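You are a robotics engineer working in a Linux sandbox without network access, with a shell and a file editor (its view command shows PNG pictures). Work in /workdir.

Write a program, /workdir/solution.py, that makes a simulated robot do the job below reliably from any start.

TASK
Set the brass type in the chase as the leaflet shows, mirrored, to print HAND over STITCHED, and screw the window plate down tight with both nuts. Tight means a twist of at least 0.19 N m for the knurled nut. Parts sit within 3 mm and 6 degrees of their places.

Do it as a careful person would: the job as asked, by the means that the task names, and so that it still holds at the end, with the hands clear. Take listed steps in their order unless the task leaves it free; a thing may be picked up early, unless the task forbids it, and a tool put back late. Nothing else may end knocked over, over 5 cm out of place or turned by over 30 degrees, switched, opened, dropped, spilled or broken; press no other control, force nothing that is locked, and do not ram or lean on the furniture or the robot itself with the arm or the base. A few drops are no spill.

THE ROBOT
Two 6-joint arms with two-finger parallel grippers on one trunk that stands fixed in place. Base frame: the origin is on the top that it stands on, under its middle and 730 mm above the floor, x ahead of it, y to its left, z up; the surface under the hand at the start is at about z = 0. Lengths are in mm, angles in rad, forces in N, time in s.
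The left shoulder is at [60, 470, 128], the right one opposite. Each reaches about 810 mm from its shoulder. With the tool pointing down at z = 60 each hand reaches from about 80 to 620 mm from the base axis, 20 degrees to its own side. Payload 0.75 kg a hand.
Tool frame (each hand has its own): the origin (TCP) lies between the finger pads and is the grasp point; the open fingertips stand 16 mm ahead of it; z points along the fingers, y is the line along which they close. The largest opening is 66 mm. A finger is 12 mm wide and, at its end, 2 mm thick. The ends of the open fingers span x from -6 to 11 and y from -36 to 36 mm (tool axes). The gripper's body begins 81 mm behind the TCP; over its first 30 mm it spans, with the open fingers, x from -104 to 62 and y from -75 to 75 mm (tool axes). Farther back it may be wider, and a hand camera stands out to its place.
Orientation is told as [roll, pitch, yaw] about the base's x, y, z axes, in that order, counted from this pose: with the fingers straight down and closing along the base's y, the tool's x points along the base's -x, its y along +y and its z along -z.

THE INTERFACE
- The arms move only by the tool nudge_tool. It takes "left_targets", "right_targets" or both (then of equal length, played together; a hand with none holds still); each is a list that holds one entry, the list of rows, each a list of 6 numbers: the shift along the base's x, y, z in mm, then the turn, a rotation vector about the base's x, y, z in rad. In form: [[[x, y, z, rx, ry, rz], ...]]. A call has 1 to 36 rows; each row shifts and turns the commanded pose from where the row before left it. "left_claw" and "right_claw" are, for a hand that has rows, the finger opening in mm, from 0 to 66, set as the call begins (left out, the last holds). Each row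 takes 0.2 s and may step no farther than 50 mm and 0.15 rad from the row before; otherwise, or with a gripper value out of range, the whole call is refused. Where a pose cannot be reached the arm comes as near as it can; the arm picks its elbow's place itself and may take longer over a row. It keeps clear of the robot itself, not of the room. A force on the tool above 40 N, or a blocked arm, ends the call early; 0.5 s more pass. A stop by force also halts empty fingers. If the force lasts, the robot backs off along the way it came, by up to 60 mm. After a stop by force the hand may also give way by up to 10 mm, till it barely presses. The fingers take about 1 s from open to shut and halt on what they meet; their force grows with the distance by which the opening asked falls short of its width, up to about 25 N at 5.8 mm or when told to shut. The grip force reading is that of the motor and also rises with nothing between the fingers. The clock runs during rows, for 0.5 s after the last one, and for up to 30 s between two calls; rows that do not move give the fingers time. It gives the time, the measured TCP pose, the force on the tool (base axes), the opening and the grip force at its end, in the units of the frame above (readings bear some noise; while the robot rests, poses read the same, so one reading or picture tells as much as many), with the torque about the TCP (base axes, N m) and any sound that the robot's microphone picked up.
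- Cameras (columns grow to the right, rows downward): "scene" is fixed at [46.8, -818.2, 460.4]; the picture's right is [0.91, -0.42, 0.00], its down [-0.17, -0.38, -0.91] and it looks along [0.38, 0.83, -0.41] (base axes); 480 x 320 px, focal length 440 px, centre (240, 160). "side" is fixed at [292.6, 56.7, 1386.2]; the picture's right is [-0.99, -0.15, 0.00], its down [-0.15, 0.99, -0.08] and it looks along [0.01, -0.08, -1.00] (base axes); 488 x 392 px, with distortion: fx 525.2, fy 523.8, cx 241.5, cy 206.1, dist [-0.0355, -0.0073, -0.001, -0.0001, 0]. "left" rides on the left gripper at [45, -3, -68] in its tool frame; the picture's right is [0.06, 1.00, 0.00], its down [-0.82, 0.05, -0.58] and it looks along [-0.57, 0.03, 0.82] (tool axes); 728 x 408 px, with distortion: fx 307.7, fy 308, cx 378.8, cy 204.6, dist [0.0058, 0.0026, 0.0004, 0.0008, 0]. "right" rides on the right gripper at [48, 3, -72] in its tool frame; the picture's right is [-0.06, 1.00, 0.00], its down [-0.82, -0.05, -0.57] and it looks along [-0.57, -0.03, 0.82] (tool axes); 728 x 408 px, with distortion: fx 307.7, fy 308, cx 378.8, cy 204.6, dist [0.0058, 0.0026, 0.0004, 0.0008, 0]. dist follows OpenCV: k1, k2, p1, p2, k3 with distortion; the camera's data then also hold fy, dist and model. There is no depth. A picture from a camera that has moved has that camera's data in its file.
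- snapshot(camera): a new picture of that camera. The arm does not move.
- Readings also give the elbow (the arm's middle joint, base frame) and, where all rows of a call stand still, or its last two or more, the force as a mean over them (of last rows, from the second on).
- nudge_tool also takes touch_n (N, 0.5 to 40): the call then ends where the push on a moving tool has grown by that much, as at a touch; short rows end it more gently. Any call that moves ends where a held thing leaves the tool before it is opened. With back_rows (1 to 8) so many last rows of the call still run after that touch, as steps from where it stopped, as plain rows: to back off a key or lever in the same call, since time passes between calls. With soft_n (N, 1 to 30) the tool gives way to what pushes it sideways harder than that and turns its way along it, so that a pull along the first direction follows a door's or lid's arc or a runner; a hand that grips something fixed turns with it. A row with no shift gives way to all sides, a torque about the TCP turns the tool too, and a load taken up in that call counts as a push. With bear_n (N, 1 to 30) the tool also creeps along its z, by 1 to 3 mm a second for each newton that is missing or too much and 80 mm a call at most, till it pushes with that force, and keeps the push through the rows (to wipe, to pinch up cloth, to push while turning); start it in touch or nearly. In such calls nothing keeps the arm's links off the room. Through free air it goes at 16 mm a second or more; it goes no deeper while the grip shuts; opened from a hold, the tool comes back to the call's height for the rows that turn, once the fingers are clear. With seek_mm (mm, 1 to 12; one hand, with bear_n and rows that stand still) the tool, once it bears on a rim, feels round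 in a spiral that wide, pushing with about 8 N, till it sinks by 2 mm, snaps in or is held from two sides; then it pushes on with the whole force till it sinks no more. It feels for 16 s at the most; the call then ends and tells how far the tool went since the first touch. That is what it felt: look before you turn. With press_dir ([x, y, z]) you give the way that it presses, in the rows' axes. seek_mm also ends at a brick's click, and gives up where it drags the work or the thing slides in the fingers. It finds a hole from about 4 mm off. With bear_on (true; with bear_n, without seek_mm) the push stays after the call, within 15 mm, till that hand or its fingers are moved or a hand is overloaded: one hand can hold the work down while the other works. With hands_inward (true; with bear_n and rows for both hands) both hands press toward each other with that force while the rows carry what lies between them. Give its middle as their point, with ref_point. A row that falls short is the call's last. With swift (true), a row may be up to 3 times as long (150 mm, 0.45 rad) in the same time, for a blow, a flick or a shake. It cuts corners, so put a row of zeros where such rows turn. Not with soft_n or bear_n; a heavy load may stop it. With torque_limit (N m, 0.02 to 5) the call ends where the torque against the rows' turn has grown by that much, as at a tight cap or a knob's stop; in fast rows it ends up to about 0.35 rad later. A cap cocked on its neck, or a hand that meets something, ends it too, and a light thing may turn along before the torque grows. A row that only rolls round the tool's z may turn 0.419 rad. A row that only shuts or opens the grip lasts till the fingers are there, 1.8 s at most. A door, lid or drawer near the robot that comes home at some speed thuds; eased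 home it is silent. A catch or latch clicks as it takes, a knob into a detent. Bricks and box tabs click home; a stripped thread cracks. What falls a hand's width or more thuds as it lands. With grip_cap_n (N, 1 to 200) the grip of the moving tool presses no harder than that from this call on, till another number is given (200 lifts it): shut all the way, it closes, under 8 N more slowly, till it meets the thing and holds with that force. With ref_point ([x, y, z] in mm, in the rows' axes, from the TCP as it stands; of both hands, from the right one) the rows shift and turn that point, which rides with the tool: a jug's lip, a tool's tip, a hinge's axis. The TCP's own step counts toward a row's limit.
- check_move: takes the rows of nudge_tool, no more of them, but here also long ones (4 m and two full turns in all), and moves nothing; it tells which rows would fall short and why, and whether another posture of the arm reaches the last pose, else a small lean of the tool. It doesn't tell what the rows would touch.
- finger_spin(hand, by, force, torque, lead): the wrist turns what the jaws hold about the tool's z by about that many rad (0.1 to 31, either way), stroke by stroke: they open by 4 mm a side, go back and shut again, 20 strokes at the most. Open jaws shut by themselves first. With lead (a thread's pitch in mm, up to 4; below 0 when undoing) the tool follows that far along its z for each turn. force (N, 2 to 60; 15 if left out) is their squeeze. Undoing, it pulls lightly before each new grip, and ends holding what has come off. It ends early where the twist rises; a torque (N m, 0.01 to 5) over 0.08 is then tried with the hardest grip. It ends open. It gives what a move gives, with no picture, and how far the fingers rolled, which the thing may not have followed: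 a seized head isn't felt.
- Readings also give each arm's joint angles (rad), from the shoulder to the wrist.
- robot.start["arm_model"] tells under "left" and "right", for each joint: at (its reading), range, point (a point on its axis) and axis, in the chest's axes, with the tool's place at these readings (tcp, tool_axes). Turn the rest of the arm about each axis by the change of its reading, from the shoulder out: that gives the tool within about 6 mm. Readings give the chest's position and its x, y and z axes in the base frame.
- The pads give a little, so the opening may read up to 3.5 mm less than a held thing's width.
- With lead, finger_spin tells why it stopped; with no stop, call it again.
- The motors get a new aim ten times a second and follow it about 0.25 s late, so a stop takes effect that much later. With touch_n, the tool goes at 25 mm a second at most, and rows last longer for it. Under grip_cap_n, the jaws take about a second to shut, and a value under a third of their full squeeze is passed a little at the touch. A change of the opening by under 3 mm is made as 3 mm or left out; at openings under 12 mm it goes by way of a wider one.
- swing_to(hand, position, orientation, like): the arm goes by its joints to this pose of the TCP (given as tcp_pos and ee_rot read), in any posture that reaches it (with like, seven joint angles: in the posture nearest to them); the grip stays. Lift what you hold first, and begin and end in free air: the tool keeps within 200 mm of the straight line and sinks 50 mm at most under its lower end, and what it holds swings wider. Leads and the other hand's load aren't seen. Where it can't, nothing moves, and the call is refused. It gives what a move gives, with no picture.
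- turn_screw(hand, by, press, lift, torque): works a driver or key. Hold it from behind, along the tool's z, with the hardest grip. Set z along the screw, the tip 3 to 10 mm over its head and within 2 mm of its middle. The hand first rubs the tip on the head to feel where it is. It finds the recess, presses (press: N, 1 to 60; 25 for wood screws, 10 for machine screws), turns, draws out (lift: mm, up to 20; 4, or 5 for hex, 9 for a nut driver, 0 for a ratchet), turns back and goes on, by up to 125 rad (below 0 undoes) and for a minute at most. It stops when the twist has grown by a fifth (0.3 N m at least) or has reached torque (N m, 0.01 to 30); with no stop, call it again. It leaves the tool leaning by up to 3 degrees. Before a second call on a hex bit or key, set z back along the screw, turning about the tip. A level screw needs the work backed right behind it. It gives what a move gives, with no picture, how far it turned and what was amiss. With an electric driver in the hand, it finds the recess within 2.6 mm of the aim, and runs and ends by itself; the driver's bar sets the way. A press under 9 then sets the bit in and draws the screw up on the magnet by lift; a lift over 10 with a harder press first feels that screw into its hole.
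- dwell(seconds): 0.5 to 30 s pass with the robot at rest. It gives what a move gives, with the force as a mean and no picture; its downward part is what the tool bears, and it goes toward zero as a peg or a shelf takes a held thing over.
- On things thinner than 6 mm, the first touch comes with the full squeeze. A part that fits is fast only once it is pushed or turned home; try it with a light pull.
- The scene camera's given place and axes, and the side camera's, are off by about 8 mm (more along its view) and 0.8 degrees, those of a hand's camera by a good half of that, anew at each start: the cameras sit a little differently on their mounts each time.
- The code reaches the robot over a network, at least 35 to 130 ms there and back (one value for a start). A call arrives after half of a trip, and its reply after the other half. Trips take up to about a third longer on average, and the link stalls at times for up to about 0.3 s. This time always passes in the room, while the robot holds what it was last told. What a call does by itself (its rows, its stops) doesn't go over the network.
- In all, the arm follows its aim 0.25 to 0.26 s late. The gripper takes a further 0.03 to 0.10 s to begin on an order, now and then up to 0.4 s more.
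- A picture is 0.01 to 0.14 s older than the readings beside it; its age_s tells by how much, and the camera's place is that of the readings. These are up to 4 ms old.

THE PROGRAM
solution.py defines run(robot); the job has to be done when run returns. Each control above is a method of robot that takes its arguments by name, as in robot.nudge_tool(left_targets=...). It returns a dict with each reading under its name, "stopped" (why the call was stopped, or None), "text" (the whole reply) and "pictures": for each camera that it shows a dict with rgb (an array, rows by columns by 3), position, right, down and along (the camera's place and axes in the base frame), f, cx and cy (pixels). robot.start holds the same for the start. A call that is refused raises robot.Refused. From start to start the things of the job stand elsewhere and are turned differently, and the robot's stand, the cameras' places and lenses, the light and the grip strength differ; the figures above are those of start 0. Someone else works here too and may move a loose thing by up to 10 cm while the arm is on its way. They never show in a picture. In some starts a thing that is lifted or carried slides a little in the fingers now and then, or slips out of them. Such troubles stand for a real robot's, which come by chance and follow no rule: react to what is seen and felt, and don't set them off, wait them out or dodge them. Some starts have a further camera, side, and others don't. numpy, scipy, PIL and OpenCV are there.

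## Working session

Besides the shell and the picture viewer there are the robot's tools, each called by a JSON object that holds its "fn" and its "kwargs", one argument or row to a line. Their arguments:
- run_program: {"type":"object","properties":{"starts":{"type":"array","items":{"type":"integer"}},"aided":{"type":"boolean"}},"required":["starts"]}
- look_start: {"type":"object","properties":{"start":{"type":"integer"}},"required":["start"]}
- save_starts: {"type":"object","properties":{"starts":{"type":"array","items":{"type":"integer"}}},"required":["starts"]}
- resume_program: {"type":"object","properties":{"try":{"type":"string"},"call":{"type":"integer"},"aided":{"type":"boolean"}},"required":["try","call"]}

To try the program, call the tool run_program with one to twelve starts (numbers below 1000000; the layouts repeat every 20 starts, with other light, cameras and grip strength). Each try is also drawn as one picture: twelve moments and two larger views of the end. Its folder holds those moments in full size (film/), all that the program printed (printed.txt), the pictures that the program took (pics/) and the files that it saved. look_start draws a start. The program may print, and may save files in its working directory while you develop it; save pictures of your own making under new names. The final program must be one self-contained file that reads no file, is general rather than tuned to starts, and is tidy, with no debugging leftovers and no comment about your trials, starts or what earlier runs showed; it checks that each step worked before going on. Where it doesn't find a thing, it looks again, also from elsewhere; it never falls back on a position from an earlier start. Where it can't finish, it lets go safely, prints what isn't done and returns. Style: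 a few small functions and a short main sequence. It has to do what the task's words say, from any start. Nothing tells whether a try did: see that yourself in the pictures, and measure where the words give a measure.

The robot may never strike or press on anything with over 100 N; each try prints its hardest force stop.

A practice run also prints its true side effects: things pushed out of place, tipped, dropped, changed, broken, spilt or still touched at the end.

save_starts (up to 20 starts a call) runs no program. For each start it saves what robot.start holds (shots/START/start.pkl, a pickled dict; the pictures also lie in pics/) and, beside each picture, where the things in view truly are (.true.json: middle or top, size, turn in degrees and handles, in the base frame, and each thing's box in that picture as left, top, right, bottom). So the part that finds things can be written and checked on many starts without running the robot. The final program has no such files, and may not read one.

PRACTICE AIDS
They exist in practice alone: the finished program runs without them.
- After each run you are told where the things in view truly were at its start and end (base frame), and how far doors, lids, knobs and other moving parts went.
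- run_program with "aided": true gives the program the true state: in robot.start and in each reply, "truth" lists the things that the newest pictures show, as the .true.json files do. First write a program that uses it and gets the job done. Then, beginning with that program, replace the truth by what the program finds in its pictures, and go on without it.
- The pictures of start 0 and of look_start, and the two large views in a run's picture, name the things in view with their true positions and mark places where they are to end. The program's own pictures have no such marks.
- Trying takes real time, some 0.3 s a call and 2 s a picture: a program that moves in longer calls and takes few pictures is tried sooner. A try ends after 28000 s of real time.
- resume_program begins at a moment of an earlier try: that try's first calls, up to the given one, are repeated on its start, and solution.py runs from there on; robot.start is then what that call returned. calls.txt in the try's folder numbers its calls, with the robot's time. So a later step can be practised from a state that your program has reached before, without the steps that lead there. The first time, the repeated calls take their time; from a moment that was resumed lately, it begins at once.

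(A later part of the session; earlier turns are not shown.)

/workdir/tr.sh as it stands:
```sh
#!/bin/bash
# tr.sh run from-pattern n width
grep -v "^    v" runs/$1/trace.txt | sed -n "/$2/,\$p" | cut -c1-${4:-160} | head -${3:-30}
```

{"fn": "run_program", "kwargs": {
  "starts": [2,3,5,7,10,11,12,13,14,15,16,17],
  "aided": true
}}

```text
start 2: the program ran to its end; ended at 1354 s after 1239 calls; force stops 0; side effects: none; picture: runs/033_start2/film.png
truly, at the start (base frame, mm): type chase middle [250.0, 46.0, 29.0], turned -90.0 degrees; letter a block middle [239.0, 294.0, 27.0], turned 102.0 degrees; letter c block middle [346.0, 305.0, 27.0], turned 70.0 degrees; letter d block middle [350.0, 258.0, 27.0], turned -167.0 degrees; letter d block middle [192.0, 234.0, 27.0], turned 21.0 degrees; letter e block middle [203.0, 424.0, 7.0], turned -103.0 degrees; letter h block middle [187.0, 394.0, 27.0], turned -148.0 degrees; letter h block middle [379.0, 176.0, 27.0], turned 8.0 degrees; letter i block middle [317.0, 28.0, 27.0], turned 173.0 degrees; letter n block middle [327.0, -105.0, 27.0], turned 70.0 degrees; letter s block middle [376.0, -118.0, 27.0], turned -177.0 degrees; letter t block middle [316.0, -289.0, 27.0], turned 2.0 degrees; letter t block middle [332.0, -229.0, 27.0], turned 40.0 degrees; blank spacing block middle [189.0, -162.0, 25.0], turned -80.0 degrees; blank spacing block middle [348.0, 122.0, 25.0], turned 136.0 degrees; lozenge block middle [235.0, -188.0, 27.0], turned -123.0 degrees
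truly, at the end (base frame, mm): type chase middle [252.0, 45.0, 29.0], turned -91.0 degrees; letter a block middle [270.0, 37.0, 37.0], turned -91.0 degrees; letter c block middle [234.0, 53.0, 37.0], turned -91.0 degrees; letter d block middle [270.0, 67.0, 37.0], turned -91.0 degrees; letter d block middle [235.0, 97.0, 37.0], turned -91.0 degrees; letter e block middle [235.0, 82.0, 37.0], turned -91.0 degrees; letter h block middle [234.0, 68.0, 37.0], turned -91.0 degrees; letter h block middle [270.0, 22.0, 37.0], turned -91.0 degrees; letter i block middle [234.0, 23.0, 37.0], turned 89.0 degrees; letter n block middle [270.0, 52.0, 37.0], turned -91.0 degrees; letter s block middle [234.0, -7.0, 37.0], turned -91.0 degrees; letter t block middle [234.0, 38.0, 37.0], turned -91.0 degrees; letter t block middle [234.0, 8.0, 37.0], turned -91.0 degrees; blank spacing block middle [271.0, 97.0, 35.0], turned -91.0 degrees; blank spacing block middle [270.0, -7.0, 35.0], turned 89.0 degrees; lozenge block middle [270.0, 8.0, 37.0], turned 89.0 degrees
The type is set and both nuts are tight.
END t=1354 calls 813 views 299 real 2278 cpu 137 mem 349

start 3: the program ran to its end; ended at 1179 s after 1000 calls; force stops 0; side effects: none; picture: runs/033_start3/film.png
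truly, at the start (base frame, mm): type chase middle [302.0, -2.0, 29.0], turned -90.0 degrees; letter a block middle [299.0, 296.0, 27.0], turned 116.0 degrees; letter c block middle [242.0, 278.0, 27.0], turned -12.0 degrees; letter d block middle [426.0, 1.0, 27.0], turned -55.0 degrees; letter d block middle [387.0, 212.0, 27.0], turned -133.0 degrees; letter e block middle [366.0, 253.0, 27.0], turned -3.0 degrees; letter h block middle [386.0, 319.0, 27.0], turned -171.0 degrees; letter h block middle [428.0, 80.0, 27.0], turned -45.0 degrees; letter i block middle [433.0, 123.0, 27.0], turned -24.0 degrees; letter n block middle [412.0, -208.0, 27.0], turned -90.0 degrees; letter s block middle [244.0, -184.0, 27.0], turned -154.0 degrees; letter t block middle [284.0, -278.0, 27.0], turned 159.0 degrees; letter t block middle [432.0, -313.0, 27.0], turned 18.0 degrees; blank spacing block middle [376.0, -15.0, 25.0], turned 118.0 degrees; blank spacing block middle [425.0, -124.0, 25.0], turned 63.0 degrees; lozenge block middle [383.0, -305.0, 27.0], turned -128.0 degrees
truly, at the end (base frame, mm): type chase middle [301.0, -7.0, 29.0], turned -91.0 degrees; letter a block middle [319.0, -15.0, 37.0], turned -91.0 degrees; letter c block middle [284.0, 0.0, 37.0], turned -92.0 degrees; letter d block middle [320.0, 14.0, 37.0], turned -91.0 degrees; letter d block middle [285.0, 46.0, 37.0], turned -92.0 degrees; letter e block middle [284.0, 30.0, 37.0], turned -92.0 degrees; letter h block middle [284.0, 15.0, 37.0], turned 88.0 degrees; letter h block middle [319.0, -30.0, 37.0], turned -91.0 degrees; letter i block middle [283.0, -29.0, 37.0], turned -92.0 degrees; letter n block middle [320.0, 0.0, 37.0], turned -91.0 degrees; letter s block middle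 [282.0, -59.0, 37.0], turned -91.0 degrees; letter t block middle [282.0, -44.0, 37.0], turned -91.0 degrees; letter t block middle [283.0, -14.0, 37.0], turned -92.0 degrees; blank spacing block middle [321.0, 44.0, 35.0], turned 89.0 degrees; blank spacing block middle [318.0, -60.0, 35.0], turned -91.0 degrees; lozenge block middle [320.0, 29.0, 37.0], turned 89.0 degrees
The type is set and both nuts are tight.
END t=1179 calls 718 views 268 real 2113 cpu 107 mem 354

start 5: the program ran to its end; ended at 1284 s after 1231 calls; force stops 0; side effects: none; picture: runs/033_start5/film.png
truly, at the start (base frame, mm): type chase middle [250.0, 46.0, 29.0], turned -90.0 degrees; letter a block middle [320.0, 343.0, 27.0], turned 21.0 degrees; letter c block middle [276.0, 272.0, 27.0], turned -116.0 degrees; letter d block middle [313.0, 52.0, 27.0], turned 144.0 degrees; letter d block middle [210.0, 245.0, 27.0], turned 139.0 degrees; letter e block middle [270.0, 341.0, 27.0], turned 36.0 degrees; letter h block middle [289.0, 425.0, 9.0], turned -138.0 degrees; letter h block middle [320.0, 264.0, 27.0], turned -68.0 degrees; letter i block middle [343.0, 231.0, 27.0], turned 85.0 degrees; letter n block middle [372.0, 7.0, 27.0], turned 160.0 degrees; letter s block middle [285.0, -171.0, 27.0], turned -90.0 degrees; letter t block middle [287.0, -273.0, 27.0], turned 140.0 degrees; letter t block middle [247.0, -263.0, 27.0], turned -113.0 degrees; blank spacing block middle [317.0, -99.0, 25.0], turned -167.0 degrees; blank spacing block middle [350.0, -142.0, 25.0], turned 65.0 degrees; lozenge block middle [168.0, -326.0, 7.0], turned -106.0 degrees
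truly, at the end (base frame, mm): type chase middle [245.0, 74.0, 29.0], turned -93.0 degrees; letter a block middle [262.0, 65.0, 37.0], turned -93.0 degrees; letter c block middle [227.0, 82.0, 37.0], turned -93.0 degrees; letter d block middle [264.0, 95.0, 37.0], turned -93.0 degrees; letter d block middle [230.0, 127.0, 37.0], turned -93.0 degrees; letter e block middle [229.0, 112.0, 37.0], turned -93.0 degrees; letter h block middle [228.0, 97.0, 37.0], turned -93.0 degrees; letter h block middle [261.0, 50.0, 37.0], turned -93.0 degrees; letter i block middle [226.0, 52.0, 37.0], turned 87.0 degrees; letter n block middle [263.0, 80.0, 37.0], turned 87.0 degrees; letter s block middle [224.0, 22.0, 37.0], turned -93.0 degrees; letter t block middle [226.0, 67.0, 37.0], turned -93.0 degrees; letter t block middle [225.0, 37.0, 37.0], turned -93.0 degrees; blank spacing block middle [260.0, 20.0, 35.0], turned 87.0 degrees; blank spacing block middle [265.0, 125.0, 35.0], turned 87.0 degrees; lozenge block middle [265.0, 110.0, 37.0], turned -93.0 degrees
The type is set and both nuts are tight.
END t=1284 calls 868 views 294 real 2305 cpu 131 mem 337

start 7: the program ran to its end; ended at 1762 s after 1559 calls; force stops 2, the hardest at 47 N; side effects: none; picture: runs/033_start7/film.png
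truly, at the start (base frame, mm): type chase middle [250.0, 46.0, 29.0], turned -90.0 degrees; letter a block middle [337.0, 268.0, 27.0], turned -32.0 degrees; letter c block middle [337.0, 336.0, 27.0], turned -133.0 degrees; letter d block middle [318.0, 164.0, 27.0], turned -122.0 degrees; letter d block middle [310.0, 210.0, 27.0], turned 37.0 degrees; letter e block middle [359.0, 375.0, 27.0], turned 169.0 degrees; letter h block middle [183.0, 423.0, 7.0], turned 79.0 degrees; letter h block middle [219.0, 223.0, 27.0], turned -139.0 degrees; letter i block middle [368.0, 230.0, 27.0], turned 9.0 degrees; letter n block middle [376.0, -86.0, 27.0], turned 107.0 degrees; letter s block middle [358.0, -151.0, 27.0], turned 124.0 degrees; letter t block middle [385.0, -226.0, 27.0], turned 28.0 degrees; letter t block middle [199.0, -248.0, 27.0], turned 165.0 degrees; blank spacing block middle [366.0, -29.0, 25.0], turned -20.0 degrees; blank spacing block middle [220.0, -127.0, 25.0], turned 170.0 degrees; lozenge block middle [329.0, -331.0, 9.0], turned -68.0 degrees
truly, at the end (base frame, mm): type chase middle [260.0, 38.0, 29.0], turned -90.0 degrees; letter a block middle [278.0, 30.0, 37.0], turned -90.0 degrees; letter c block middle [242.0, 45.0, 37.0], turned -90.0 degrees; letter d block middle [278.0, 60.0, 37.0], turned -90.0 degrees; letter d block middle [242.0, 90.0, 37.0], turned -90.0 degrees; letter e block middle [242.0, 75.0, 37.0], turned -90.0 degrees; letter h block middle [278.0, 15.0, 37.0], turned 90.0 degrees; letter h block middle [242.0, 60.0, 37.0], turned -90.0 degrees; letter i block middle [242.0, 15.0, 37.0], turned -90.0 degrees; letter n block middle [278.0, 45.0, 37.0], turned -90.0 degrees; letter s block middle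 [242.0, -15.0, 37.0], turned -90.0 degrees; letter t block middle [242.0, 0.0, 37.0], turned -90.0 degrees; blank spacing block middle [278.0, -15.0, 35.0], turned -90.0 degrees; blank spacing block middle [278.0, 90.0, 35.0], turned 90.0 degrees; lozenge block middle [278.0, 75.0, 37.0], turned 90.0 degrees; lozenge block middle [278.0, 0.0, 37.0], turned 90.0 degrees
The type is set and both nuts are tight.
END t=1762 calls 1071 views 397 real 2906 cpu 189 mem 334

start 10: the program ran to its end; ended at 1070 s after 928 calls; force stops 0; side effects: none; picture: runs/033_start10/film.png
truly, at the start (base frame, mm): type chase middle [250.0, 46.0, 29.0], turned -90.0 degrees; letter a block middle [240.0, 358.0, 27.0], turned -169.0 degrees; letter c block middle [313.0, 367.0, 27.0], turned 92.0 degrees; letter d block middle [349.0, 122.0, 27.0], turned 71.0 degrees; letter d block middle [355.0, -77.0, 27.0], turned 103.0 degrees; letter e block middle [326.0, 281.0, 27.0], turned 11.0 degrees; letter h block middle [365.0, 296.0, 27.0], turned -42.0 degrees; letter h block middle [347.0, 215.0, 27.0], turned 157.0 degrees; letter i block middle [316.0, 84.0, 27.0], turned 128.0 degrees; letter n block middle [231.0, -104.0, 27.0], turned -81.0 degrees; letter s block middle [378.0, -118.0, 27.0], turned 103.0 degrees; letter t block middle [361.0, -279.0, 27.0], turned 14.0 degrees; letter t block middle [341.0, -235.0, 27.0], turned -62.0 degrees; blank spacing block middle [310.0, -91.0, 25.0], turned -164.0 degrees; blank spacing block middle [361.0, -24.0, 25.0], turned -150.0 degrees; lozenge block middle [377.0, -189.0, 27.0], turned 54.0 degrees
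truly, at the end (base frame, mm): type chase middle [250.0, 44.0, 29.0], turned -90.0 degrees; letter a block middle [268.0, 36.0, 37.0], turned -90.0 degrees; letter c block middle [232.0, 51.0, 37.0], turned -90.0 degrees; letter d block middle [268.0, 66.0, 37.0], turned -90.0 degrees; letter d block middle [232.0, 96.0, 37.0], turned -90.0 degrees; letter e block middle [232.0, 81.0, 37.0], turned -90.0 degrees; letter h block middle [232.0, 66.0, 37.0], turned -90.0 degrees; letter h block middle [267.0, 21.0, 37.0], turned 90.0 degrees; letter i block middle [231.0, 21.0, 37.0], turned 90.0 degrees; letter n block middle [268.0, 51.0, 37.0], turned 90.0 degrees; letter s block middle [231.0, -8.0, 37.0], turned -91.0 degrees; letter t block middle [232.0, 36.0, 37.0], turned -90.0 degrees; letter t block middle [231.0, 6.0, 37.0], turned -90.0 degrees; blank spacing block middle [268.0, 97.0, 35.0], turned 89.0 degrees; blank spacing block middle [267.0, -9.0, 35.0], turned 90.0 degrees; lozenge block middle [267.0, 6.0, 37.0], turned 90.0 degrees
The type is set and both nuts are tight.
END t=1070 calls 677 views 233 real 1896 cpu 109 mem 329

start 11: the program ran to its end; ended at 2087 s after 1729 calls; force stops 2, the hardest at 46 N; side effects: none; picture: runs/033_start11/film.png
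truly, at the start (base frame, mm): type chase middle [250.0, -4.0, 29.0], turned -90.0 degrees; letter a block middle [343.0, 315.0, 27.0], turned -96.0 degrees; letter c block middle [186.0, 313.0, 27.0], turned 134.0 degrees; letter d block middle [360.0, 204.0, 27.0], turned -102.0 degrees; letter d block middle [382.0, 84.0, 27.0], turned 159.0 degrees; letter e block middle [333.0, 377.0, 9.0], turned -9.0 degrees; letter h block middle [331.0, 271.0, 27.0], turned 95.0 degrees; letter h block middle [219.0, 179.0, 27.0], turned -134.0 degrees; letter i block middle [349.0, 124.0, 27.0], turned 123.0 degrees; letter n block middle [368.0, -222.0, 27.0], turned -87.0 degrees; letter s block middle [317.0, -38.0, 27.0], turned 25.0 degrees; letter t block middle [378.0, -288.0, 27.0], turned 37.0 degrees; letter t block middle [325.0, -343.0, 27.0], turned 42.0 degrees; blank spacing block middle [191.0, -214.0, 25.0], turned -137.0 degrees; blank spacing block middle [328.0, -195.0, 25.0], turned -63.0 degrees; lozenge block middle [209.0, -343.0, 27.0], turned 102.0 degrees
truly, at the end (base frame, mm): type chase middle [253.0, -8.0, 29.0], turned -91.0 degrees; letter a block middle [271.0, -16.0, 37.0], turned -91.0 degrees; letter c block middle [235.0, -1.0, 37.0], turned -91.0 degrees; letter d block middle [236.0, 44.0, 37.0], turned -91.0 degrees; letter d block middle [272.0, 14.0, 37.0], turned -91.0 degrees; letter e block middle [236.0, 29.0, 37.0], turned -91.0 degrees; letter h block middle [236.0, 14.0, 37.0], turned 89.0 degrees; letter h block middle [271.0, -31.0, 37.0], turned -91.0 degrees; letter i block middle [235.0, -31.0, 37.0], turned 89.0 degrees; letter n block middle [271.0, -1.0, 37.0], turned 89.0 degrees; letter s block middle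 [234.0, -60.0, 37.0], turned -91.0 degrees; letter t block middle [235.0, -16.0, 37.0], turned -91.0 degrees; letter t block middle [234.0, -45.0, 37.0], turned -91.0 degrees; blank spacing block middle [270.0, -61.0, 35.0], turned 89.0 degrees; blank spacing block middle [272.0, 44.0, 35.0], turned 89.0 degrees; lozenge block middle [270.0, -46.0, 37.0], turned 89.0 degrees
The type is set and both nuts are tight.
END t=2087 calls 1203 views 429 real 3247 cpu 234 mem 337

start 12: the program ran to its end; ended at 1286 s after 1185 calls; force stops 2, the hardest at 45 N; side effects: none; picture: runs/033_start12/film.png
truly, at the start (base frame, mm): type chase middle [303.0, 10.0, 29.0], turned 92.0 degrees; letter a block middle [212.0, 353.0, 27.0], turned -29.0 degrees; letter c block middle [282.0, 392.0, 27.0], turned 107.0 degrees; letter d block middle [185.0, 238.0, 27.0], turned 44.0 degrees; letter d block middle [251.0, 212.0, 27.0], turned 72.0 degrees; letter e block middle [358.0, 358.0, 27.0], turned -20.0 degrees; letter h block middle [370.0, 320.0, 27.0], turned -163.0 degrees; letter h block middle [215.0, 93.0, 27.0], turned 113.0 degrees; letter i block middle [331.0, 185.0, 27.0], turned -11.0 degrees; letter n block middle [379.0, 135.0, 27.0], turned 19.0 degrees; letter s block middle [383.0, -45.0, 27.0], turned -15.0 degrees; letter t block middle [243.0, -251.0, 27.0], turned -126.0 degrees; letter t block middle [287.0, -233.0, 27.0], turned -93.0 degrees; blank spacing block middle [238.0, 15.0, 25.0], turned -173.0 degrees; blank spacing block middle [223.0, -53.0, 25.0], turned -55.0 degrees; lozenge block middle [235.0, -338.0, 7.0], turned 80.0 degrees
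truly, at the end (base frame, mm): type chase middle [285.0, -14.0, 29.0], turned 84.0 degrees; letter a block middle [268.0, -4.0, 37.0], turned 84.0 degrees; letter c block middle [302.0, -23.0, 37.0], turned 84.0 degrees; letter d block middle [265.0, -34.0, 37.0], turned 84.0 degrees; letter d block middle [297.0, -68.0, 37.0], turned 84.0 degrees; letter e block middle [299.0, -53.0, 37.0], turned 84.0 degrees; letter h block middle [300.0, -38.0, 37.0], turned -96.0 degrees; letter h block middle [270.0, 11.0, 37.0], turned 84.0 degrees; letter i block middle [305.0, 7.0, 37.0], turned 84.0 degrees; letter n block middle [266.0, -19.0, 37.0], turned 84.0 degrees; letter s block middle [309.0, 36.0, 37.0], turned 84.0 degrees; letter t block middle [304.0, -8.0, 37.0], turned 84.0 degrees; letter t block middle [307.0, 22.0, 37.0], turned 84.0 degrees; blank spacing block middle [273.0, 40.0, 35.0], turned -96.0 degrees; blank spacing block middle [261.0, -64.0, 35.0], turned -96.0 degrees; lozenge block middle [263.0, -49.0, 37.0], turned 84.0 degrees
The type is set and both nuts are tight.
END t=1286 calls 812 views 289 real 2275 cpu 145 mem 327

start 13: the program ran to its end; ended at 1412 s after 1195 calls; force stops 1, the hardest at 40 N; side effects: none; picture: runs/033_start13/film.png
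truly, at the start (base frame, mm): type chase middle [254.0, 57.0, 29.0], turned -91.0 degrees; letter a block middle [376.0, 393.0, 27.0], turned 146.0 degrees; letter c block middle [331.0, 389.0, 27.0], turned 107.0 degrees; letter d block middle [377.0, 230.0, 27.0], turned 49.0 degrees; letter d block middle [356.0, 44.0, 27.0], turned 23.0 degrees; letter e block middle [275.0, 398.0, 27.0], turned 55.0 degrees; letter h block middle [359.0, 290.0, 27.0], turned -165.0 degrees; letter h block middle [261.0, 215.0, 27.0], turned 17.0 degrees; letter i block middle [204.0, 210.0, 27.0], turned -124.0 degrees; letter n block middle [387.0, -53.0, 27.0], turned -18.0 degrees; letter s block middle [242.0, -155.0, 27.0], turned 174.0 degrees; letter t block middle [361.0, -220.0, 27.0], turned 11.0 degrees; letter t block middle [323.0, -310.0, 7.0], turned 17.0 degrees; blank spacing block middle [374.0, -161.0, 25.0], turned 73.0 degrees; blank spacing block middle [371.0, 99.0, 25.0], turned 69.0 degrees; lozenge block middle [225.0, -288.0, 27.0], turned 154.0 degrees
truly, at the end (base frame, mm): type chase middle [254.0, 57.0, 29.0], turned -91.0 degrees; letter a block middle [271.0, 48.0, 37.0], turned -91.0 degrees; letter c block middle [236.0, 64.0, 37.0], turned -91.0 degrees; letter d block middle [237.0, 109.0, 37.0], turned -91.0 degrees; letter d block middle [272.0, 78.0, 37.0], turned -91.0 degrees; letter e block middle [236.0, 94.0, 37.0], turned -91.0 degrees; letter h block middle [236.0, 79.0, 37.0], turned 89.0 degrees; letter h block middle [271.0, 33.0, 37.0], turned -91.0 degrees; letter i block middle [235.0, 34.0, 37.0], turned -91.0 degrees; letter n block middle [272.0, 63.0, 37.0], turned -91.0 degrees; letter s block middle [235.0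, 4.0, 37.0], turned -91.0 degrees; letter t block middle [235.0, 19.0, 37.0], turned -91.0 degrees; letter t block middle [235.0, 49.0, 37.0], turned -91.0 degrees; blank spacing block middle [273.0, 108.0, 35.0], turned 89.0 degrees; blank spacing block middle [270.0, 4.0, 35.0], turned 89.0 degrees; lozenge block middle [271.0, 18.0, 37.0], turned 89.0 degrees
The type is set and both nuts are tight.
END t=1412 calls 837 views 311 real 2367 cpu 136 mem 332

start 14: the program ran to its end; ended at 1523 s after 1308 calls; force stops 0; side effects: none; picture: runs/033_start14/film.png
truly, at the start (base frame, mm): type chase middle [341.0, 44.0, 29.0], turned -91.0 degrees; letter a block middle [413.0, 324.0, 27.0], turned 25.0 degrees; letter c block middle [416.0, 364.0, 27.0], turned 1.0 degrees; letter d block middle [442.0, 223.0, 27.0], turned -167.0 degrees; letter d block middle [338.0, 229.0, 27.0], turned -31.0 degrees; letter e block middle [369.0, 360.0, 27.0], turned -26.0 degrees; letter h block middle [377.0, 412.0, 7.0], turned 87.0 degrees; letter h block middle [421.0, 257.0, 27.0], turned 79.0 degrees; letter i block middle [447.0, 150.0, 27.0], turned 88.0 degrees; letter n block middle [404.0, -117.0, 27.0], turned -95.0 degrees; letter s block middle [462.0, -81.0, 27.0], turned -57.0 degrees; letter t block middle [438.0, -211.0, 27.0], turned -121.0 degrees; letter t block middle [430.0, -270.0, 27.0], turned 77.0 degrees; blank spacing block middle [406.0, -171.0, 25.0], turned -1.0 degrees; blank spacing block middle [451.0, 30.0, 25.0], turned 91.0 degrees; lozenge block middle [366.0, -179.0, 27.0], turned -34.0 degrees
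truly, at the end (base frame, mm): type chase middle [336.0, 37.0, 29.0], turned -90.0 degrees; letter a block middle [355.0, 29.0, 37.0], turned -91.0 degrees; letter c block middle [319.0, 44.0, 37.0], turned -90.0 degrees; letter d block middle [319.0, 88.0, 37.0], turned -90.0 degrees; letter d block middle [355.0, 58.0, 37.0], turned -91.0 degrees; letter e block middle [319.0, 73.0, 37.0], turned -90.0 degrees; letter h block middle [319.0, 58.0, 37.0], turned 90.0 degrees; letter h block middle [355.0, 14.0, 37.0], turned 89.0 degrees; letter i block middle [318.0, 14.0, 37.0], turned 90.0 degrees; letter n block middle [355.0, 43.0, 37.0], turned -91.0 degrees; letter s block middle [318.0, -16.0, 37.0], turned -90.0 degrees; letter t block middle [319.0, 29.0, 37.0], turned -90.0 degrees; letter t block middle [318.0, -1.0, 37.0], turned -90.0 degrees; blank spacing block middle [354.0, -16.0, 35.0], turned -90.0 degrees; blank spacing block middle [355.0, 88.0, 35.0], turned 89.0 degrees; lozenge block middle [354.0, -1.0, 37.0], turned -91.0 degrees
Not done: the nut could not be put in. Still to mount: nut, nut.
END t=1523 calls 894 views 390 real 2550 cpu 159 mem 314

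start 15: the program ran to its end; ended at 1546 s after 1444 calls; force stops 3, the hardest at 51 N; side effects: none; picture: runs/033_start15/film.png
truly, at the start (base frame, mm): type chase middle [335.0, 6.0, 29.0], turned 91.0 degrees; letter a block middle [405.0, 261.0, 27.0], turned -91.0 degrees; letter c block middle [350.0, 247.0, 27.0], turned 64.0 degrees; letter d block middle [382.0, 169.0, 27.0], turned 94.0 degrees; letter d block middle [418.0, 141.0, 27.0], turned -9.0 degrees; letter e block middle [272.0, 384.0, 7.0], turned 156.0 degrees; letter h block middle [478.0, 227.0, 27.0], turned 120.0 degrees; letter h block middle [482.0, 93.0, 27.0], turned -149.0 degrees; letter i block middle [430.0, 40.0, 27.0], turned 22.0 degrees; letter n block middle [413.0, -24.0, 27.0], turned -20.0 degrees; letter s block middle [444.0, -219.0, 27.0], turned -108.0 degrees; letter t block middle [314.0, -238.0, 27.0], turned 151.0 degrees; letter t block middle [441.0, -261.0, 27.0], turned 9.0 degrees; blank spacing block middle [430.0, -161.0, 25.0], turned 76.0 degrees; blank spacing block middle [468.0, -24.0, 25.0], turned -151.0 degrees; lozenge block middle [426.0, -313.0, 27.0], turned 130.0 degrees
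truly, at the end (base frame, mm): type chase middle [314.0, 51.0, 29.0], turned 87.0 degrees; letter a block middle [297.0, 58.0, 37.0], turned 87.0 degrees; letter c block middle [332.0, 42.0, 37.0], turned 87.0 degrees; letter d block middle [295.0, 29.0, 37.0], turned 87.0 degrees; letter d block middle [330.0, -3.0, 37.0], turned 87.0 degrees; letter e block middle [331.0, 12.0, 37.0], turned 87.0 degrees; letter h block middle [331.0, 27.0, 37.0], turned -93.0 degrees; letter h block middle [298.0, 73.0, 37.0], turned -93.0 degrees; letter i block middle [333.0, 72.0, 37.0], turned 87.0 degrees; letter n block middle [296.0, 43.0, 37.0], turned 87.0 degrees; letter s block middle [335.0, 102.0, 37.0], turned 87.0 degrees; letter t block middle [334.0, 87.0, 37.0], turned 87.0 degrees; letter t block middle [333.0, 57.0, 37.0], turned 87.0 degrees; blank spacing block middle [300.0, 103.0, 35.0], turned -93.0 degrees; lozenge block middle [295.0, 14.0, 37.0], turned -93.0 degrees; lozenge block middle [299.0, 88.0, 37.0], turned -93.0 degrees
The type is set and both nuts are tight.
END t=1546 calls 1069 views 301 real 2737 cpu 148 mem 347

start 16: the program ran to its end; ended at 2151 s after 1899 calls; force stops 0; side effects: none; picture: runs/033_start16/film.png
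truly, at the start (base frame, mm): type chase middle [425.0, 28.0, 29.0], turned -106.0 degrees; letter a block middle [413.0, 364.0, 27.0], turned 27.0 degrees; letter c block middle [483.0, 296.0, 27.0], turned -76.0 degrees; letter d block middle [316.0, 158.0, 27.0], turned 68.0 degrees; letter d block middle [356.0, 203.0, 27.0], turned -83.0 degrees; letter e block middle [452.0, 378.0, 27.0], turned -31.0 degrees; letter h block middle [394.0, 317.0, 27.0], turned -135.0 degrees; letter h block middle [296.0, 251.0, 27.0], turned -162.0 degrees; letter i block middle [315.0, 25.0, 27.0], turned -119.0 degrees; letter n block middle [382.0, -165.0, 27.0], turned 35.0 degrees; letter s block middle [469.0, -128.0, 27.0], turned -46.0 degrees; letter t block middle [387.0, -246.0, 27.0], turned -52.0 degrees; letter t block middle [373.0, -291.0, 27.0], turned -58.0 degrees; blank spacing block middle [425.0, -127.0, 25.0], turned 23.0 degrees; blank spacing block middle [325.0, -164.0, 25.0], turned -90.0 degrees; lozenge block middle [430.0, -252.0, 27.0], turned -128.0 degrees
truly, at the end (base frame, mm): type chase middle [459.0, 29.0, 29.0], turned -121.0 degrees; letter a block middle [470.0, 12.0, 37.0], turned -121.0 degrees; letter c block middle [447.0, 44.0, 37.0], turned -121.0 degrees; letter d block middle [486.0, 38.0, 37.0], turned -121.0 degrees; letter d block middle [471.0, 82.0, 37.0], turned -121.0 degrees; letter e block middle [463.0, 69.0, 37.0], turned -121.0 degrees; letter h block middle [455.0, 56.0, 37.0], turned 59.0 degrees; letter h block middle [462.0, 0.0, 37.0], turned 59.0 degrees; letter i block middle [432.0, 18.0, 37.0], turned -121.0 degrees; letter n block middle [478.0, 25.0, 37.0], turned 59.0 degrees; letter s block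 middle [416.0, -7.0, 37.0], turned -121.0 degrees; letter t block middle [424.0, 5.0, 37.0], turned -121.0 degrees; letter t block middle [440.0, 31.0, 37.0], turned -121.0 degrees; blank spacing block middle [447.0, -26.0, 35.0], turned -121.0 degrees; blank spacing block middle [501.0, 63.0, 35.0], turned -121.0 degrees; lozenge block middle [455.0, -13.0, 37.0], turned 59.0 degrees
The type is set and both nuts are tight.
END t=2151 calls 1431 views 442 real 3497 cpu 206 mem 368

start 17: the program ran to its end; ended at 1321 s after 1145 calls; force stops 1, the hardest at 40 N; side effects: none; picture: runs/033_start17/film.png
truly, at the start (base frame, mm): type chase middle [238.0, 48.0, 29.0], turned -91.0 degrees; letter a block middle [193.0, 358.0, 27.0], turned 124.0 degrees; letter c block middle [223.0, 302.0, 27.0], turned -45.0 degrees; letter d block middle [232.0, 206.0, 27.0], turned 156.0 degrees; letter d block middle [320.0, 166.0, 27.0], turned -119.0 degrees; letter e block middle [329.0, 276.0, 27.0], turned -37.0 degrees; letter h block middle [256.0, 458.0, 7.0], turned 53.0 degrees; letter h block middle [372.0, 259.0, 27.0], turned -22.0 degrees; letter i block middle [303.0, 52.0, 27.0], turned 161.0 degrees; letter n block middle [324.0, -76.0, 27.0], turned -54.0 degrees; letter s block middle [190.0, -140.0, 27.0], turned 88.0 degrees; letter t block middle [306.0, -249.0, 27.0], turned -123.0 degrees; letter t block middle [324.0, -210.0, 27.0], turned -64.0 degrees; blank spacing block middle [339.0, -158.0, 25.0], turned 163.0 degrees; blank spacing block middle [364.0, -54.0, 25.0], turned -140.0 degrees; lozenge block middle [169.0, -195.0, 27.0], turned 35.0 degrees
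truly, at the end (base frame, mm): type chase middle [237.0, 47.0, 29.0], turned -92.0 degrees; letter a block middle [254.0, 38.0, 37.0], turned -92.0 degrees; letter c block middle [219.0, 54.0, 37.0], turned -92.0 degrees; letter d block middle [256.0, 68.0, 37.0], turned -92.0 degrees; letter d block middle [221.0, 99.0, 37.0], turned -92.0 degrees; letter e block middle [221.0, 84.0, 37.0], turned -92.0 degrees; letter h block middle [220.0, 69.0, 37.0], turned -92.0 degrees; letter h block middle [254.0, 23.0, 37.0], turned -92.0 degrees; letter i block middle [218.0, 25.0, 37.0], turned -92.0 degrees; letter n block middle [255.0, 53.0, 37.0], turned -92.0 degrees; letter s block middle [217.0, -5.0, 37.0], turned -92.0 degrees; letter t block middle [218.0, 10.0, 37.0], turned -92.0 degrees; letter t block middle [219.0, 39.0, 37.0], turned -92.0 degrees; blank spacing block middle [257.0, 98.0, 35.0], turned -92.0 degrees; blank spacing block middle [253.0, -7.0, 35.0], turned 88.0 degrees; lozenge block middle [256.0, 83.0, 37.0], turned 88.0 degrees
The type is set and both nuts are tight.
END t=1321 calls 784 views 293 real 2288 cpu 142 mem 306
```

```bash
cd /workdir; cp -r src src_033; for s in 2 3 5 7 10 11 12 13 14 15 16 17; do echo "#### $s"; grep -n "TROUBLE\|SEARCH\|NO GRIP\|FIND\|IN PLACE False\|ROLL STOP\|TEXT" runs/033_start$s/trace.txt | cut -c1-130; done | head -150
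```

```text
#### 2
90:   TROUBLE the hand does not get to the blank
237:  SEARCH ['nut'] near [251.5 145.2  42.2] view 226
264:   TROUBLE stopped in row 1 (left hand): the held thing left the tool; the commanded pose is now the measured one
306:   TROUBLE None
#### 3
244:   TROUBLE the chase is not where it was
245:  FIND CHASE
294:   TROUBLE None
#### 5
249:   TROUBLE stopped in row 1 (right hand): the held thing left the tool; the commanded pose is now the measured one
255:     ROLL STOP tighten -0.30 j6 -0.82 op 0.0 stopped in row 1 (right hand): the held thing left the tool; the comma
322:   TROUBLE None
#### 7
43:   TROUBLE the H block is not where it was
47:   TROUBLE stopped in row 2 (right hand): the force on the tool passed its limit at 45 N (the readings are from after the stop)
87:   TROUBLE stopped in row 5 (right hand): the held thing left the tool; the commanded pose is now the measured one
131:   TROUBLE the hand does not get to the blank
254:     ROLL STOP screw_down -5.85 j6 0.73 op 0.0 stopped in row 7 (left hand): the held thing left the tool; the comman
290:   TROUBLE stopped in row 1 (left hand): the force on the tool passed its limit at 47 N (the readings are from after the stop)
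335:   TROUBLE the nut is not where it was
377:     ROLL STOP screw_down -5.85 j6 0.83 op 16.8 stopped in row 7 (left hand): the torque grew by the amount asked; the
395:   TROUBLE None
#### 10
88:   TROUBLE the chase is not where it was
89:   TEXT 308.2 None ['right hand out of reach, approached as far as the arm can: row 5 (row 5: the arm is stretched; short by 4.
90:  FIND CHASE
91:   TROUBLE it found no way there; nothing moved
92:   TEXT 312.8 None ['right hand out of reach, approached as far as the arm can: row 5 (row 5: the arm is stretched; short by 19
155:   TROUBLE something lies in the way
183:   TROUBLE the chase is not where it was
184:   TEXT 655.9 None ['right hand out of reach, approached as far as the arm can: row 5 (row 5: the arm is stretched; short by 1
185:  FIND CHASE
186:   TROUBLE the chase is not where it was
187:   TEXT 678.5 None ['right hand out of reach, approached as far as the arm can: row 5 (row 5: the arm is stretched; short by 1
188:  FIND CHASE
282:   TROUBLE None
#### 11
56:   TROUBLE the A block is not where it was
60:   TROUBLE stopped in row 8 (left hand): the held thing left the tool; the commanded pose is now the measured one
72:   TROUBLE stopped in row 4 (right hand): the force on the tool passed its limit at 46 N (the readings are from after the stop)
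75:   TROUBLE stopped in row 3 (right hand): the force on the tool passed its limit at 40 N (the readings are from after the stop)
92:  SEARCH ['A', '?'] near [282.7  36.9  25. ] view 90
126:   TROUBLE stopped in row 5 (left hand): the held thing left the tool; the commanded pose is now the measured one
152:   TROUBLE stopped in row 13 (right hand): the held thing left the tool; the commanded pose is now the measured one
259:   TROUBLE stopped in row 5 (left hand): the held thing left the tool; the commanded pose is now the measured one
353:   TROUBLE stopped in row 5 (right hand): the held thing left the tool; the commanded pose is now the measured one
431:   TROUBLE None
#### 12
79:   TROUBLE stopped in row 1 (right hand): the force on the tool passed its limit at 45 N (the readings are from after the stop)
82:   TROUBLE stopped in row 2 (right hand): the force on the tool passed its limit at 45 N (the readings are from after the stop)
314:   TROUBLE None
#### 13
190:  SEARCH ['D', '?'] near [240.8 133.4  27.8] view 200
212:   TROUBLE stopped in row 1 (left hand): the force on the tool passed its limit at 40 N (the readings are from after the stop)
318:   TROUBLE None
#### 14
63:   TROUBLE the A block is not where it was
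72:  SEARCH ['A', '?'] near [400. 200.  25.] view 60
117:   TROUBLE the chase is not where it was
118:  FIND CHASE
309:   TROUBLE the nut is not where it was
368:   TROUBLE None
#### 15
164:   TEXT 590.5 None ["left hand out of reach, approached as far as the arm can: row 2 (row 2: the arm would meet the robot's bo
165:   TEXT 592.2 None ["left hand out of reach, approached as far as the arm can: row 2 (row 2: the arm would meet the robot's bo
166:   TEXT 594.8 None ["left hand out of reach, approached as far as the arm can: row 1 (row 1: the arm would meet the robot's bo
167:   TEXT 596.4 None ["left hand out of reach, approached as far as the arm can: row 1 (row 1: the arm would meet the robot's bo
168:   TEXT 597.9 None ["left hand out of reach, approached as far as the arm can: row 1 (row 1: the arm would meet the robot's bo
169:   TROUBLE stopped in row 1 (left hand): the force on the tool passed its limit at 44 N (the readings are from after the stop)
173:   TROUBLE stopped in row 2 (left hand): the force on the tool passed its limit at 51 N (the readings are from after the stop)
180:   TROUBLE the hand does not get to the block
183:   TROUBLE stopped in row 1 (left hand): the force on the tool passed its limit at 43 N (the readings are from after the stop)
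241:     ROLL STOP screw_down -5.85 j6 -2.84 op 0.0 stopped in row 15 (left hand): the held thing left the tool; the comma
242:     ROLL STOP roll_open 3.81 j6 -1.15 op 37.1 stopped in row 6 (left hand): the torque grew by the amount asked; the
243:   TROUBLE the open fingers have met something
257:   TROUBLE stopped in row 1 (left hand): the held thing left the tool; the commanded pose is now the measured one
299:   TROUBLE stopped in row 1 (right hand): the held thing left the tool; the commanded pose is now the measured one
305:   TROUBLE stopped in row 1 (right hand): the held thing left the tool; the commanded pose is now the measured one
311:   TROUBLE stopped in row 1 (right hand): the held thing left the tool; the commanded pose is now the measured one
316:     ROLL STOP tighten -0.30 j6 -1.40 op 0.0 stopped in row 1 (right hand): the held thing left the tool; the comma
327:     ROLL STOP tighten -0.06 j6 -1.24 op 0.0 stopped in row 1 (right hand): the held thing left the tool; the comma
339:     ROLL STOP tighten -0.30 j6 -0.78 op 0.0 stopped in row 1 (right hand): the held thing left the tool; the comma
341:     ROLL STOP roll_open 1.32 j6 -1.88 op 37.1 stopped in row 4 (right hand): the torque grew by the amount asked; th
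342:   TROUBLE the open fingers have met something
348:   TROUBLE stopped in row 1 (right hand): the held thing left the tool; the commanded pose is now the measured one
362:     ROLL STOP tighten -0.30 j6 -0.73 op 0.0 stopped in row 1 (right hand): the held thing left the tool; the comma
371:   TROUBLE None
#### 16
58:   TROUBLE stopped in row 5 (left hand): the held thing left the tool; the commanded pose is now the measured one
69:   TROUBLE the chase is not where it was
70:   TEXT 286.6 None ['right hand out of reach, approached as far as the arm can: row 5 (row 5: the arm is stretched; short by 10
71:  FIND CHASE
72:   TROUBLE it found no way there; nothing moved
73:   TEXT 292.0 None ['right hand out of reach, approached as far as the arm can: row 5 (row 5: the arm is stretched; short by 19
108:   TROUBLE stopped in row 7 (right hand): the held thing left the tool; the commanded pose is now the measured one
110:  SEARCH ['*', '?'] near [458.1  13.5  25. ] view 104
177:   TROUBLE stopped in row 5 (right hand): the held thing left the tool; the commanded pose is now the measured one
217:  SEARCH ['E', '?'] near [439.1  62.9  20.7] view 227
260:   TROUBLE it found no way there; nothing moved
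261:   TEXT 1132.3 None ['right hand out of reach, approached as far as the arm can: row 5 (row 5: the arm is stretched; short by 
302:   TROUBLE stopped in row 1 (right hand): the held thing left the tool; the commanded pose is now the measured one
321:   TROUBLE stopped in row 1 (right hand): the held thing left the tool; the commanded pose is now the measured one
327:   TROUBLE stopped in row 1 (right hand): the held thing left the tool; the commanded pose is now the measured one
361:   TROUBLE the nut is not where it was
375:   TROUBLE the chase is not where it was
376:  FIND CHASE
420:   TROUBLE the chase is not where it was
421:  FIND CHASE
437:   TROUBLE the chase is not where it was
438:  FIND CHASE
447:   TROUBLE the chase is not where it was
448:  FIND CHASE
456:   TROUBLE the chase is not where it was
457:  FIND CHASE
461:   TROUBLE the chase is not where it was
462:  FIND CHASE
477:   TROUBLE None
478:   TEXT 2145.2 None ['left hand out of reach, approached as far as the arm can: row 5 (row 5: the arm is stretched; short by 1
#### 17
34:   TROUBLE stopped in row 4 (right hand): the held thing left the tool; the commanded pose is now the measured one
94:   TROUBLE stopped in row 2 (right hand): the force on the tool passed its limit at 40 N (the readings are from after the stop)
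100:   TROUBLE stopped in row 4 (right hand): the held thing left the tool; the commanded pose is now the measured one
216:   TROUBLE stopped in row 5 (right hand): the held thing left the tool; the commanded pose is now the measured one
220:   TROUBLE stopped in row 7 (left hand): the held thing left the tool; the commanded pose is now the measured one
252:     ROLL STOP screw_down -5.85 j6 -0.88 op 0.0 stopped in row 6 (right hand): the held thing left the tool; the comma
323:   TROUBLE None
```

```bash
cd /workdir; ./tr.sh 033_start14 "== nut" 60 170
```

```text
== nut 17  t=745 view 202 real 1322 cpu 91
  sight v202 nut [ 207 -318    2   -3] 0.99 -> nut [ 224 -320   10    7] 1.00
  pick right skew 0.0 cost 0.23 direct 1 lean None op 40 x [4.  9.1 0.6] z [ 0.2 -0.8 10. ]
   held v206 op 23.9 off [ 0.8 -0.   0.4  0.3  0.5 -0.1]
   NUT v213 h 6.3 -> 1.1 fit [-0.4  0.3  1.1  0.   0.9  0. ] q 0.86/113 hand [ 0.1  0.1 14.5 -0.1  0.4 -0.2]
  sight v214 nut~-1.0 [331 -62  46 176] 1.00 -> nut~-1.0 [323 -67  34 176] 0.96
  pick right skew 0.0 cost 6.87 direct 1 lean None op 40 x [-6.6  4.5 -6. ] z [-4.9  3.3  8. ]
   held v218 op 24.4 off [ 1.3  0.   0.5 -0.1  0.  -0.4]
  ASIDE v219 nut~0.0 [ 320 -120   28   90] 1.00
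  sight v220 nut~0.0 [ 320 -120   28   90] 1.00 -> nut~0.5 [ 322 -105   37  171] 0.89
  sight v221 nut~0.5 [ 322 -105   37  171] 0.89 -> nut~0.0 [ 314 -112   25 -117] 0.89
  pick right skew 0.0 cost 1.71 direct 1 lean None op 35 x [-8.5  0.  -5.3] z [-5.3  0.   8.5]
   held v226 op 24.8 off [ 0.4  0.   0.4 -0.  -0.5  0.2]
  ASIDE v227 nut [ 280 -100   19 -120] 1.00
  sight v228 nut [ 280 -100   19 -120] 1.00 -> nut [266 -90  24   4] 0.97
  pick right skew 0.0 cost 0.20 direct 1 lean None op 40 x [8.3 5.6 0.4] z [ 0.1 -0.8 10. ]
   held v232 op 24.2 off [-0.2 -0.   0.7  0.1 -0.8 -0.2]
   NUT v239 h 6.3 -> 1.0 fit [-1.1  0.7  1.  -0.1  0.7  0. ] q 0.88/114 hand [ 0.5  0.7 15.8  0.2  0.1  0. ]
  sight v240 nut~-1.0 [331 -62  46 176] 1.00 -> nut~-1.0 [324 -68  34 176] 0.93
  pick right skew 0.0 cost 6.87 direct 1 lean None op 40 x [-6.7  4.5 -5.8] z [-4.8  3.3  8.1]
   held v244 op 24.2 off [-0.2 -0.1  0.1  0.2 -0.3  0.3]
  ASIDE v245 nut~0.0 [ 340 -140   28  -90] 1.00
  sight v246 nut~0.0 [ 340 -140   28  -90] 1.00 -> nut~0.5 [ 340 -122   36  171] 0.89
  sight v247 nut~0.5 [ 340 -122   36  171] 0.89 -> nut~0.2 [ 331 -130   24 -170] 0.99
  pick right skew 0.0 cost 0.94 direct 1 lean None op 40 x [-8.5 -0.3 -5.3] z [-5.3 -0.2  8.5]
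   held v252 op 24.8 off [1.7 0.  0.5 0.1 0.1 0.7]
  ASIDE v253 nut [ 280 -100   19 -121] 1.00
  sight v254 nut [ 280 -100   19 -121] 1.00 -> nut [264 -90  24   5] 0.96
  pick right skew 0.0 cost 0.21 direct 1 lean None op 40 x [8.1 5.8 0.5] z [ 0. -1. 10.]
   held v259 op 24.2 off [ 0.3  0.1  0.1 -0.8 -0.2 -0. ]
   NUT v273 h 6.3 -> 1.0 fit [-1.2  0.5  1.  -0.2  0.6  0.1] q 0.82/108 hand [-1.6  0.4 13.3  0.5 -0.2  0.4]
  sight v274 nut~-1.0 [331 -62  46 176] 1.00 -> nut~-1.0 [324 -67  34 176] 0.94
  pick right skew 0.0 cost 6.88 direct 1 lean None op 40 x [-6.7  4.5 -5.9] z [-4.8  3.4  8.1]
   held v278 op 23.9 off [ 0.5 -0.1 -0.8  0.2 -0.5  0.1]
  ASIDE v279 nut~-0.0 [ 320 -120   28   90] 1.00
  sight v280 nut~-0.0 [ 320 -120   28   90] 1.00 -> nut~0.5 [320 -97  38 162] 0.85
  sight v281 nut~0.5 [320 -97  38 162] 0.85 -> nut~0.1 [ 314 -111   21 -151] 0.99
  pick right skew 0.0 cost 1.79 direct 1 lean None op 35 x [-8.5 -0.5 -5.3] z [-5.3 -0.3  8.5]
   held v285 op 24.8 off [ 3.4 -0.1 -0.5 -0.2 -1.4  0.8]
  ASIDE v286 nut [ 280 -100   20 -120] 1.00
  sight v287 nut [ 280 -100   20 -120] 1.00 -> nut [266 -90  24   6] 0.99
  pick right skew 0.0 cost 0.20 direct 1 lean None op 40 x [8.1 5.8 0.6] z [-0.  -0.9 10. ]
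   held v291 op 23.9 off [-0.7  0.1 -1.  -0.4 -1.7  0.4]
   NUT v298 h 6.3 -> 0.9 fit [-0.6  0.7  0.9 -0.   0.8  0. ] q 0.88/119 hand [ 0.8  0.7 16.2  0.1  0.1 -0. ]
  sight v299 nut~-1.0 [331 -62  46 176] 1.00 -> nut~-1.0 [323 -67  34 176] 0.91
  pick right skew 0.0 cost 6.87 direct 1 lean None op 40 x [-6.7  4.6 -5.9] z [-4.9  3.3  8.1]
   held v303 op 23.9 off [ 1.9  0.1  0.2  0.1 -0.4  0.1]
  ASIDE v304 nut~-0.0 [ 340 -140   28  -90] 1.00
  sight v305 nut~-0.0 [ 340 -140   28  -90] 1.00 -> nut~0.6 [ 340 -124   36  160] 0.87
  sight v306 nut~0.6 [ 340 -124   36  160] 0.87 -> nut~0.1 [ 331 -132   24  170] 0.98
  pick right skew 0.0 cost 1.03 direct 1 lean None op 40 x [-8.5 -0.1 -5.3] z [-5.3 -0.1  8.5]
   held v311 op 24.6 off [ 0.1 -0.  -0.   0.1 -2.9  0.1]
  ASIDE v312 nut [ 280 -100   19 -120] 1.00
  sight v313 nut [ 280 -100   19 -120] 1.00 -> nut [265 -89  19 120] 0.98
  pick right skew 0.0 cost 0.42 direct 1 lean None op 40 x [8.1 5.3 2.4] z [-3.1  0.4  9.5]
   TROUBLE the nut is not where it was
  sight v316 nut [265 -89  19 120] 0.98 -> nut [261 -96  21  -1] 0.94
  pick right skew 0.0 cost 0.30 direct 1 lean None op 40 x [-10.    0.1   0.7] z [ 0.7  0.  10. ]
   held v321 op 23.9 off [ 1.9  0.  -0.2  0.1 -0.  -0. ]
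   NUT v328 h 6.3 -> 1.2 fit [-0.8 -0.1  0.9 -0.3  0.7  0.1] q 0.84/114 hand [-1.  -2.1 13.9  0.2 -0.2  0.1]
```

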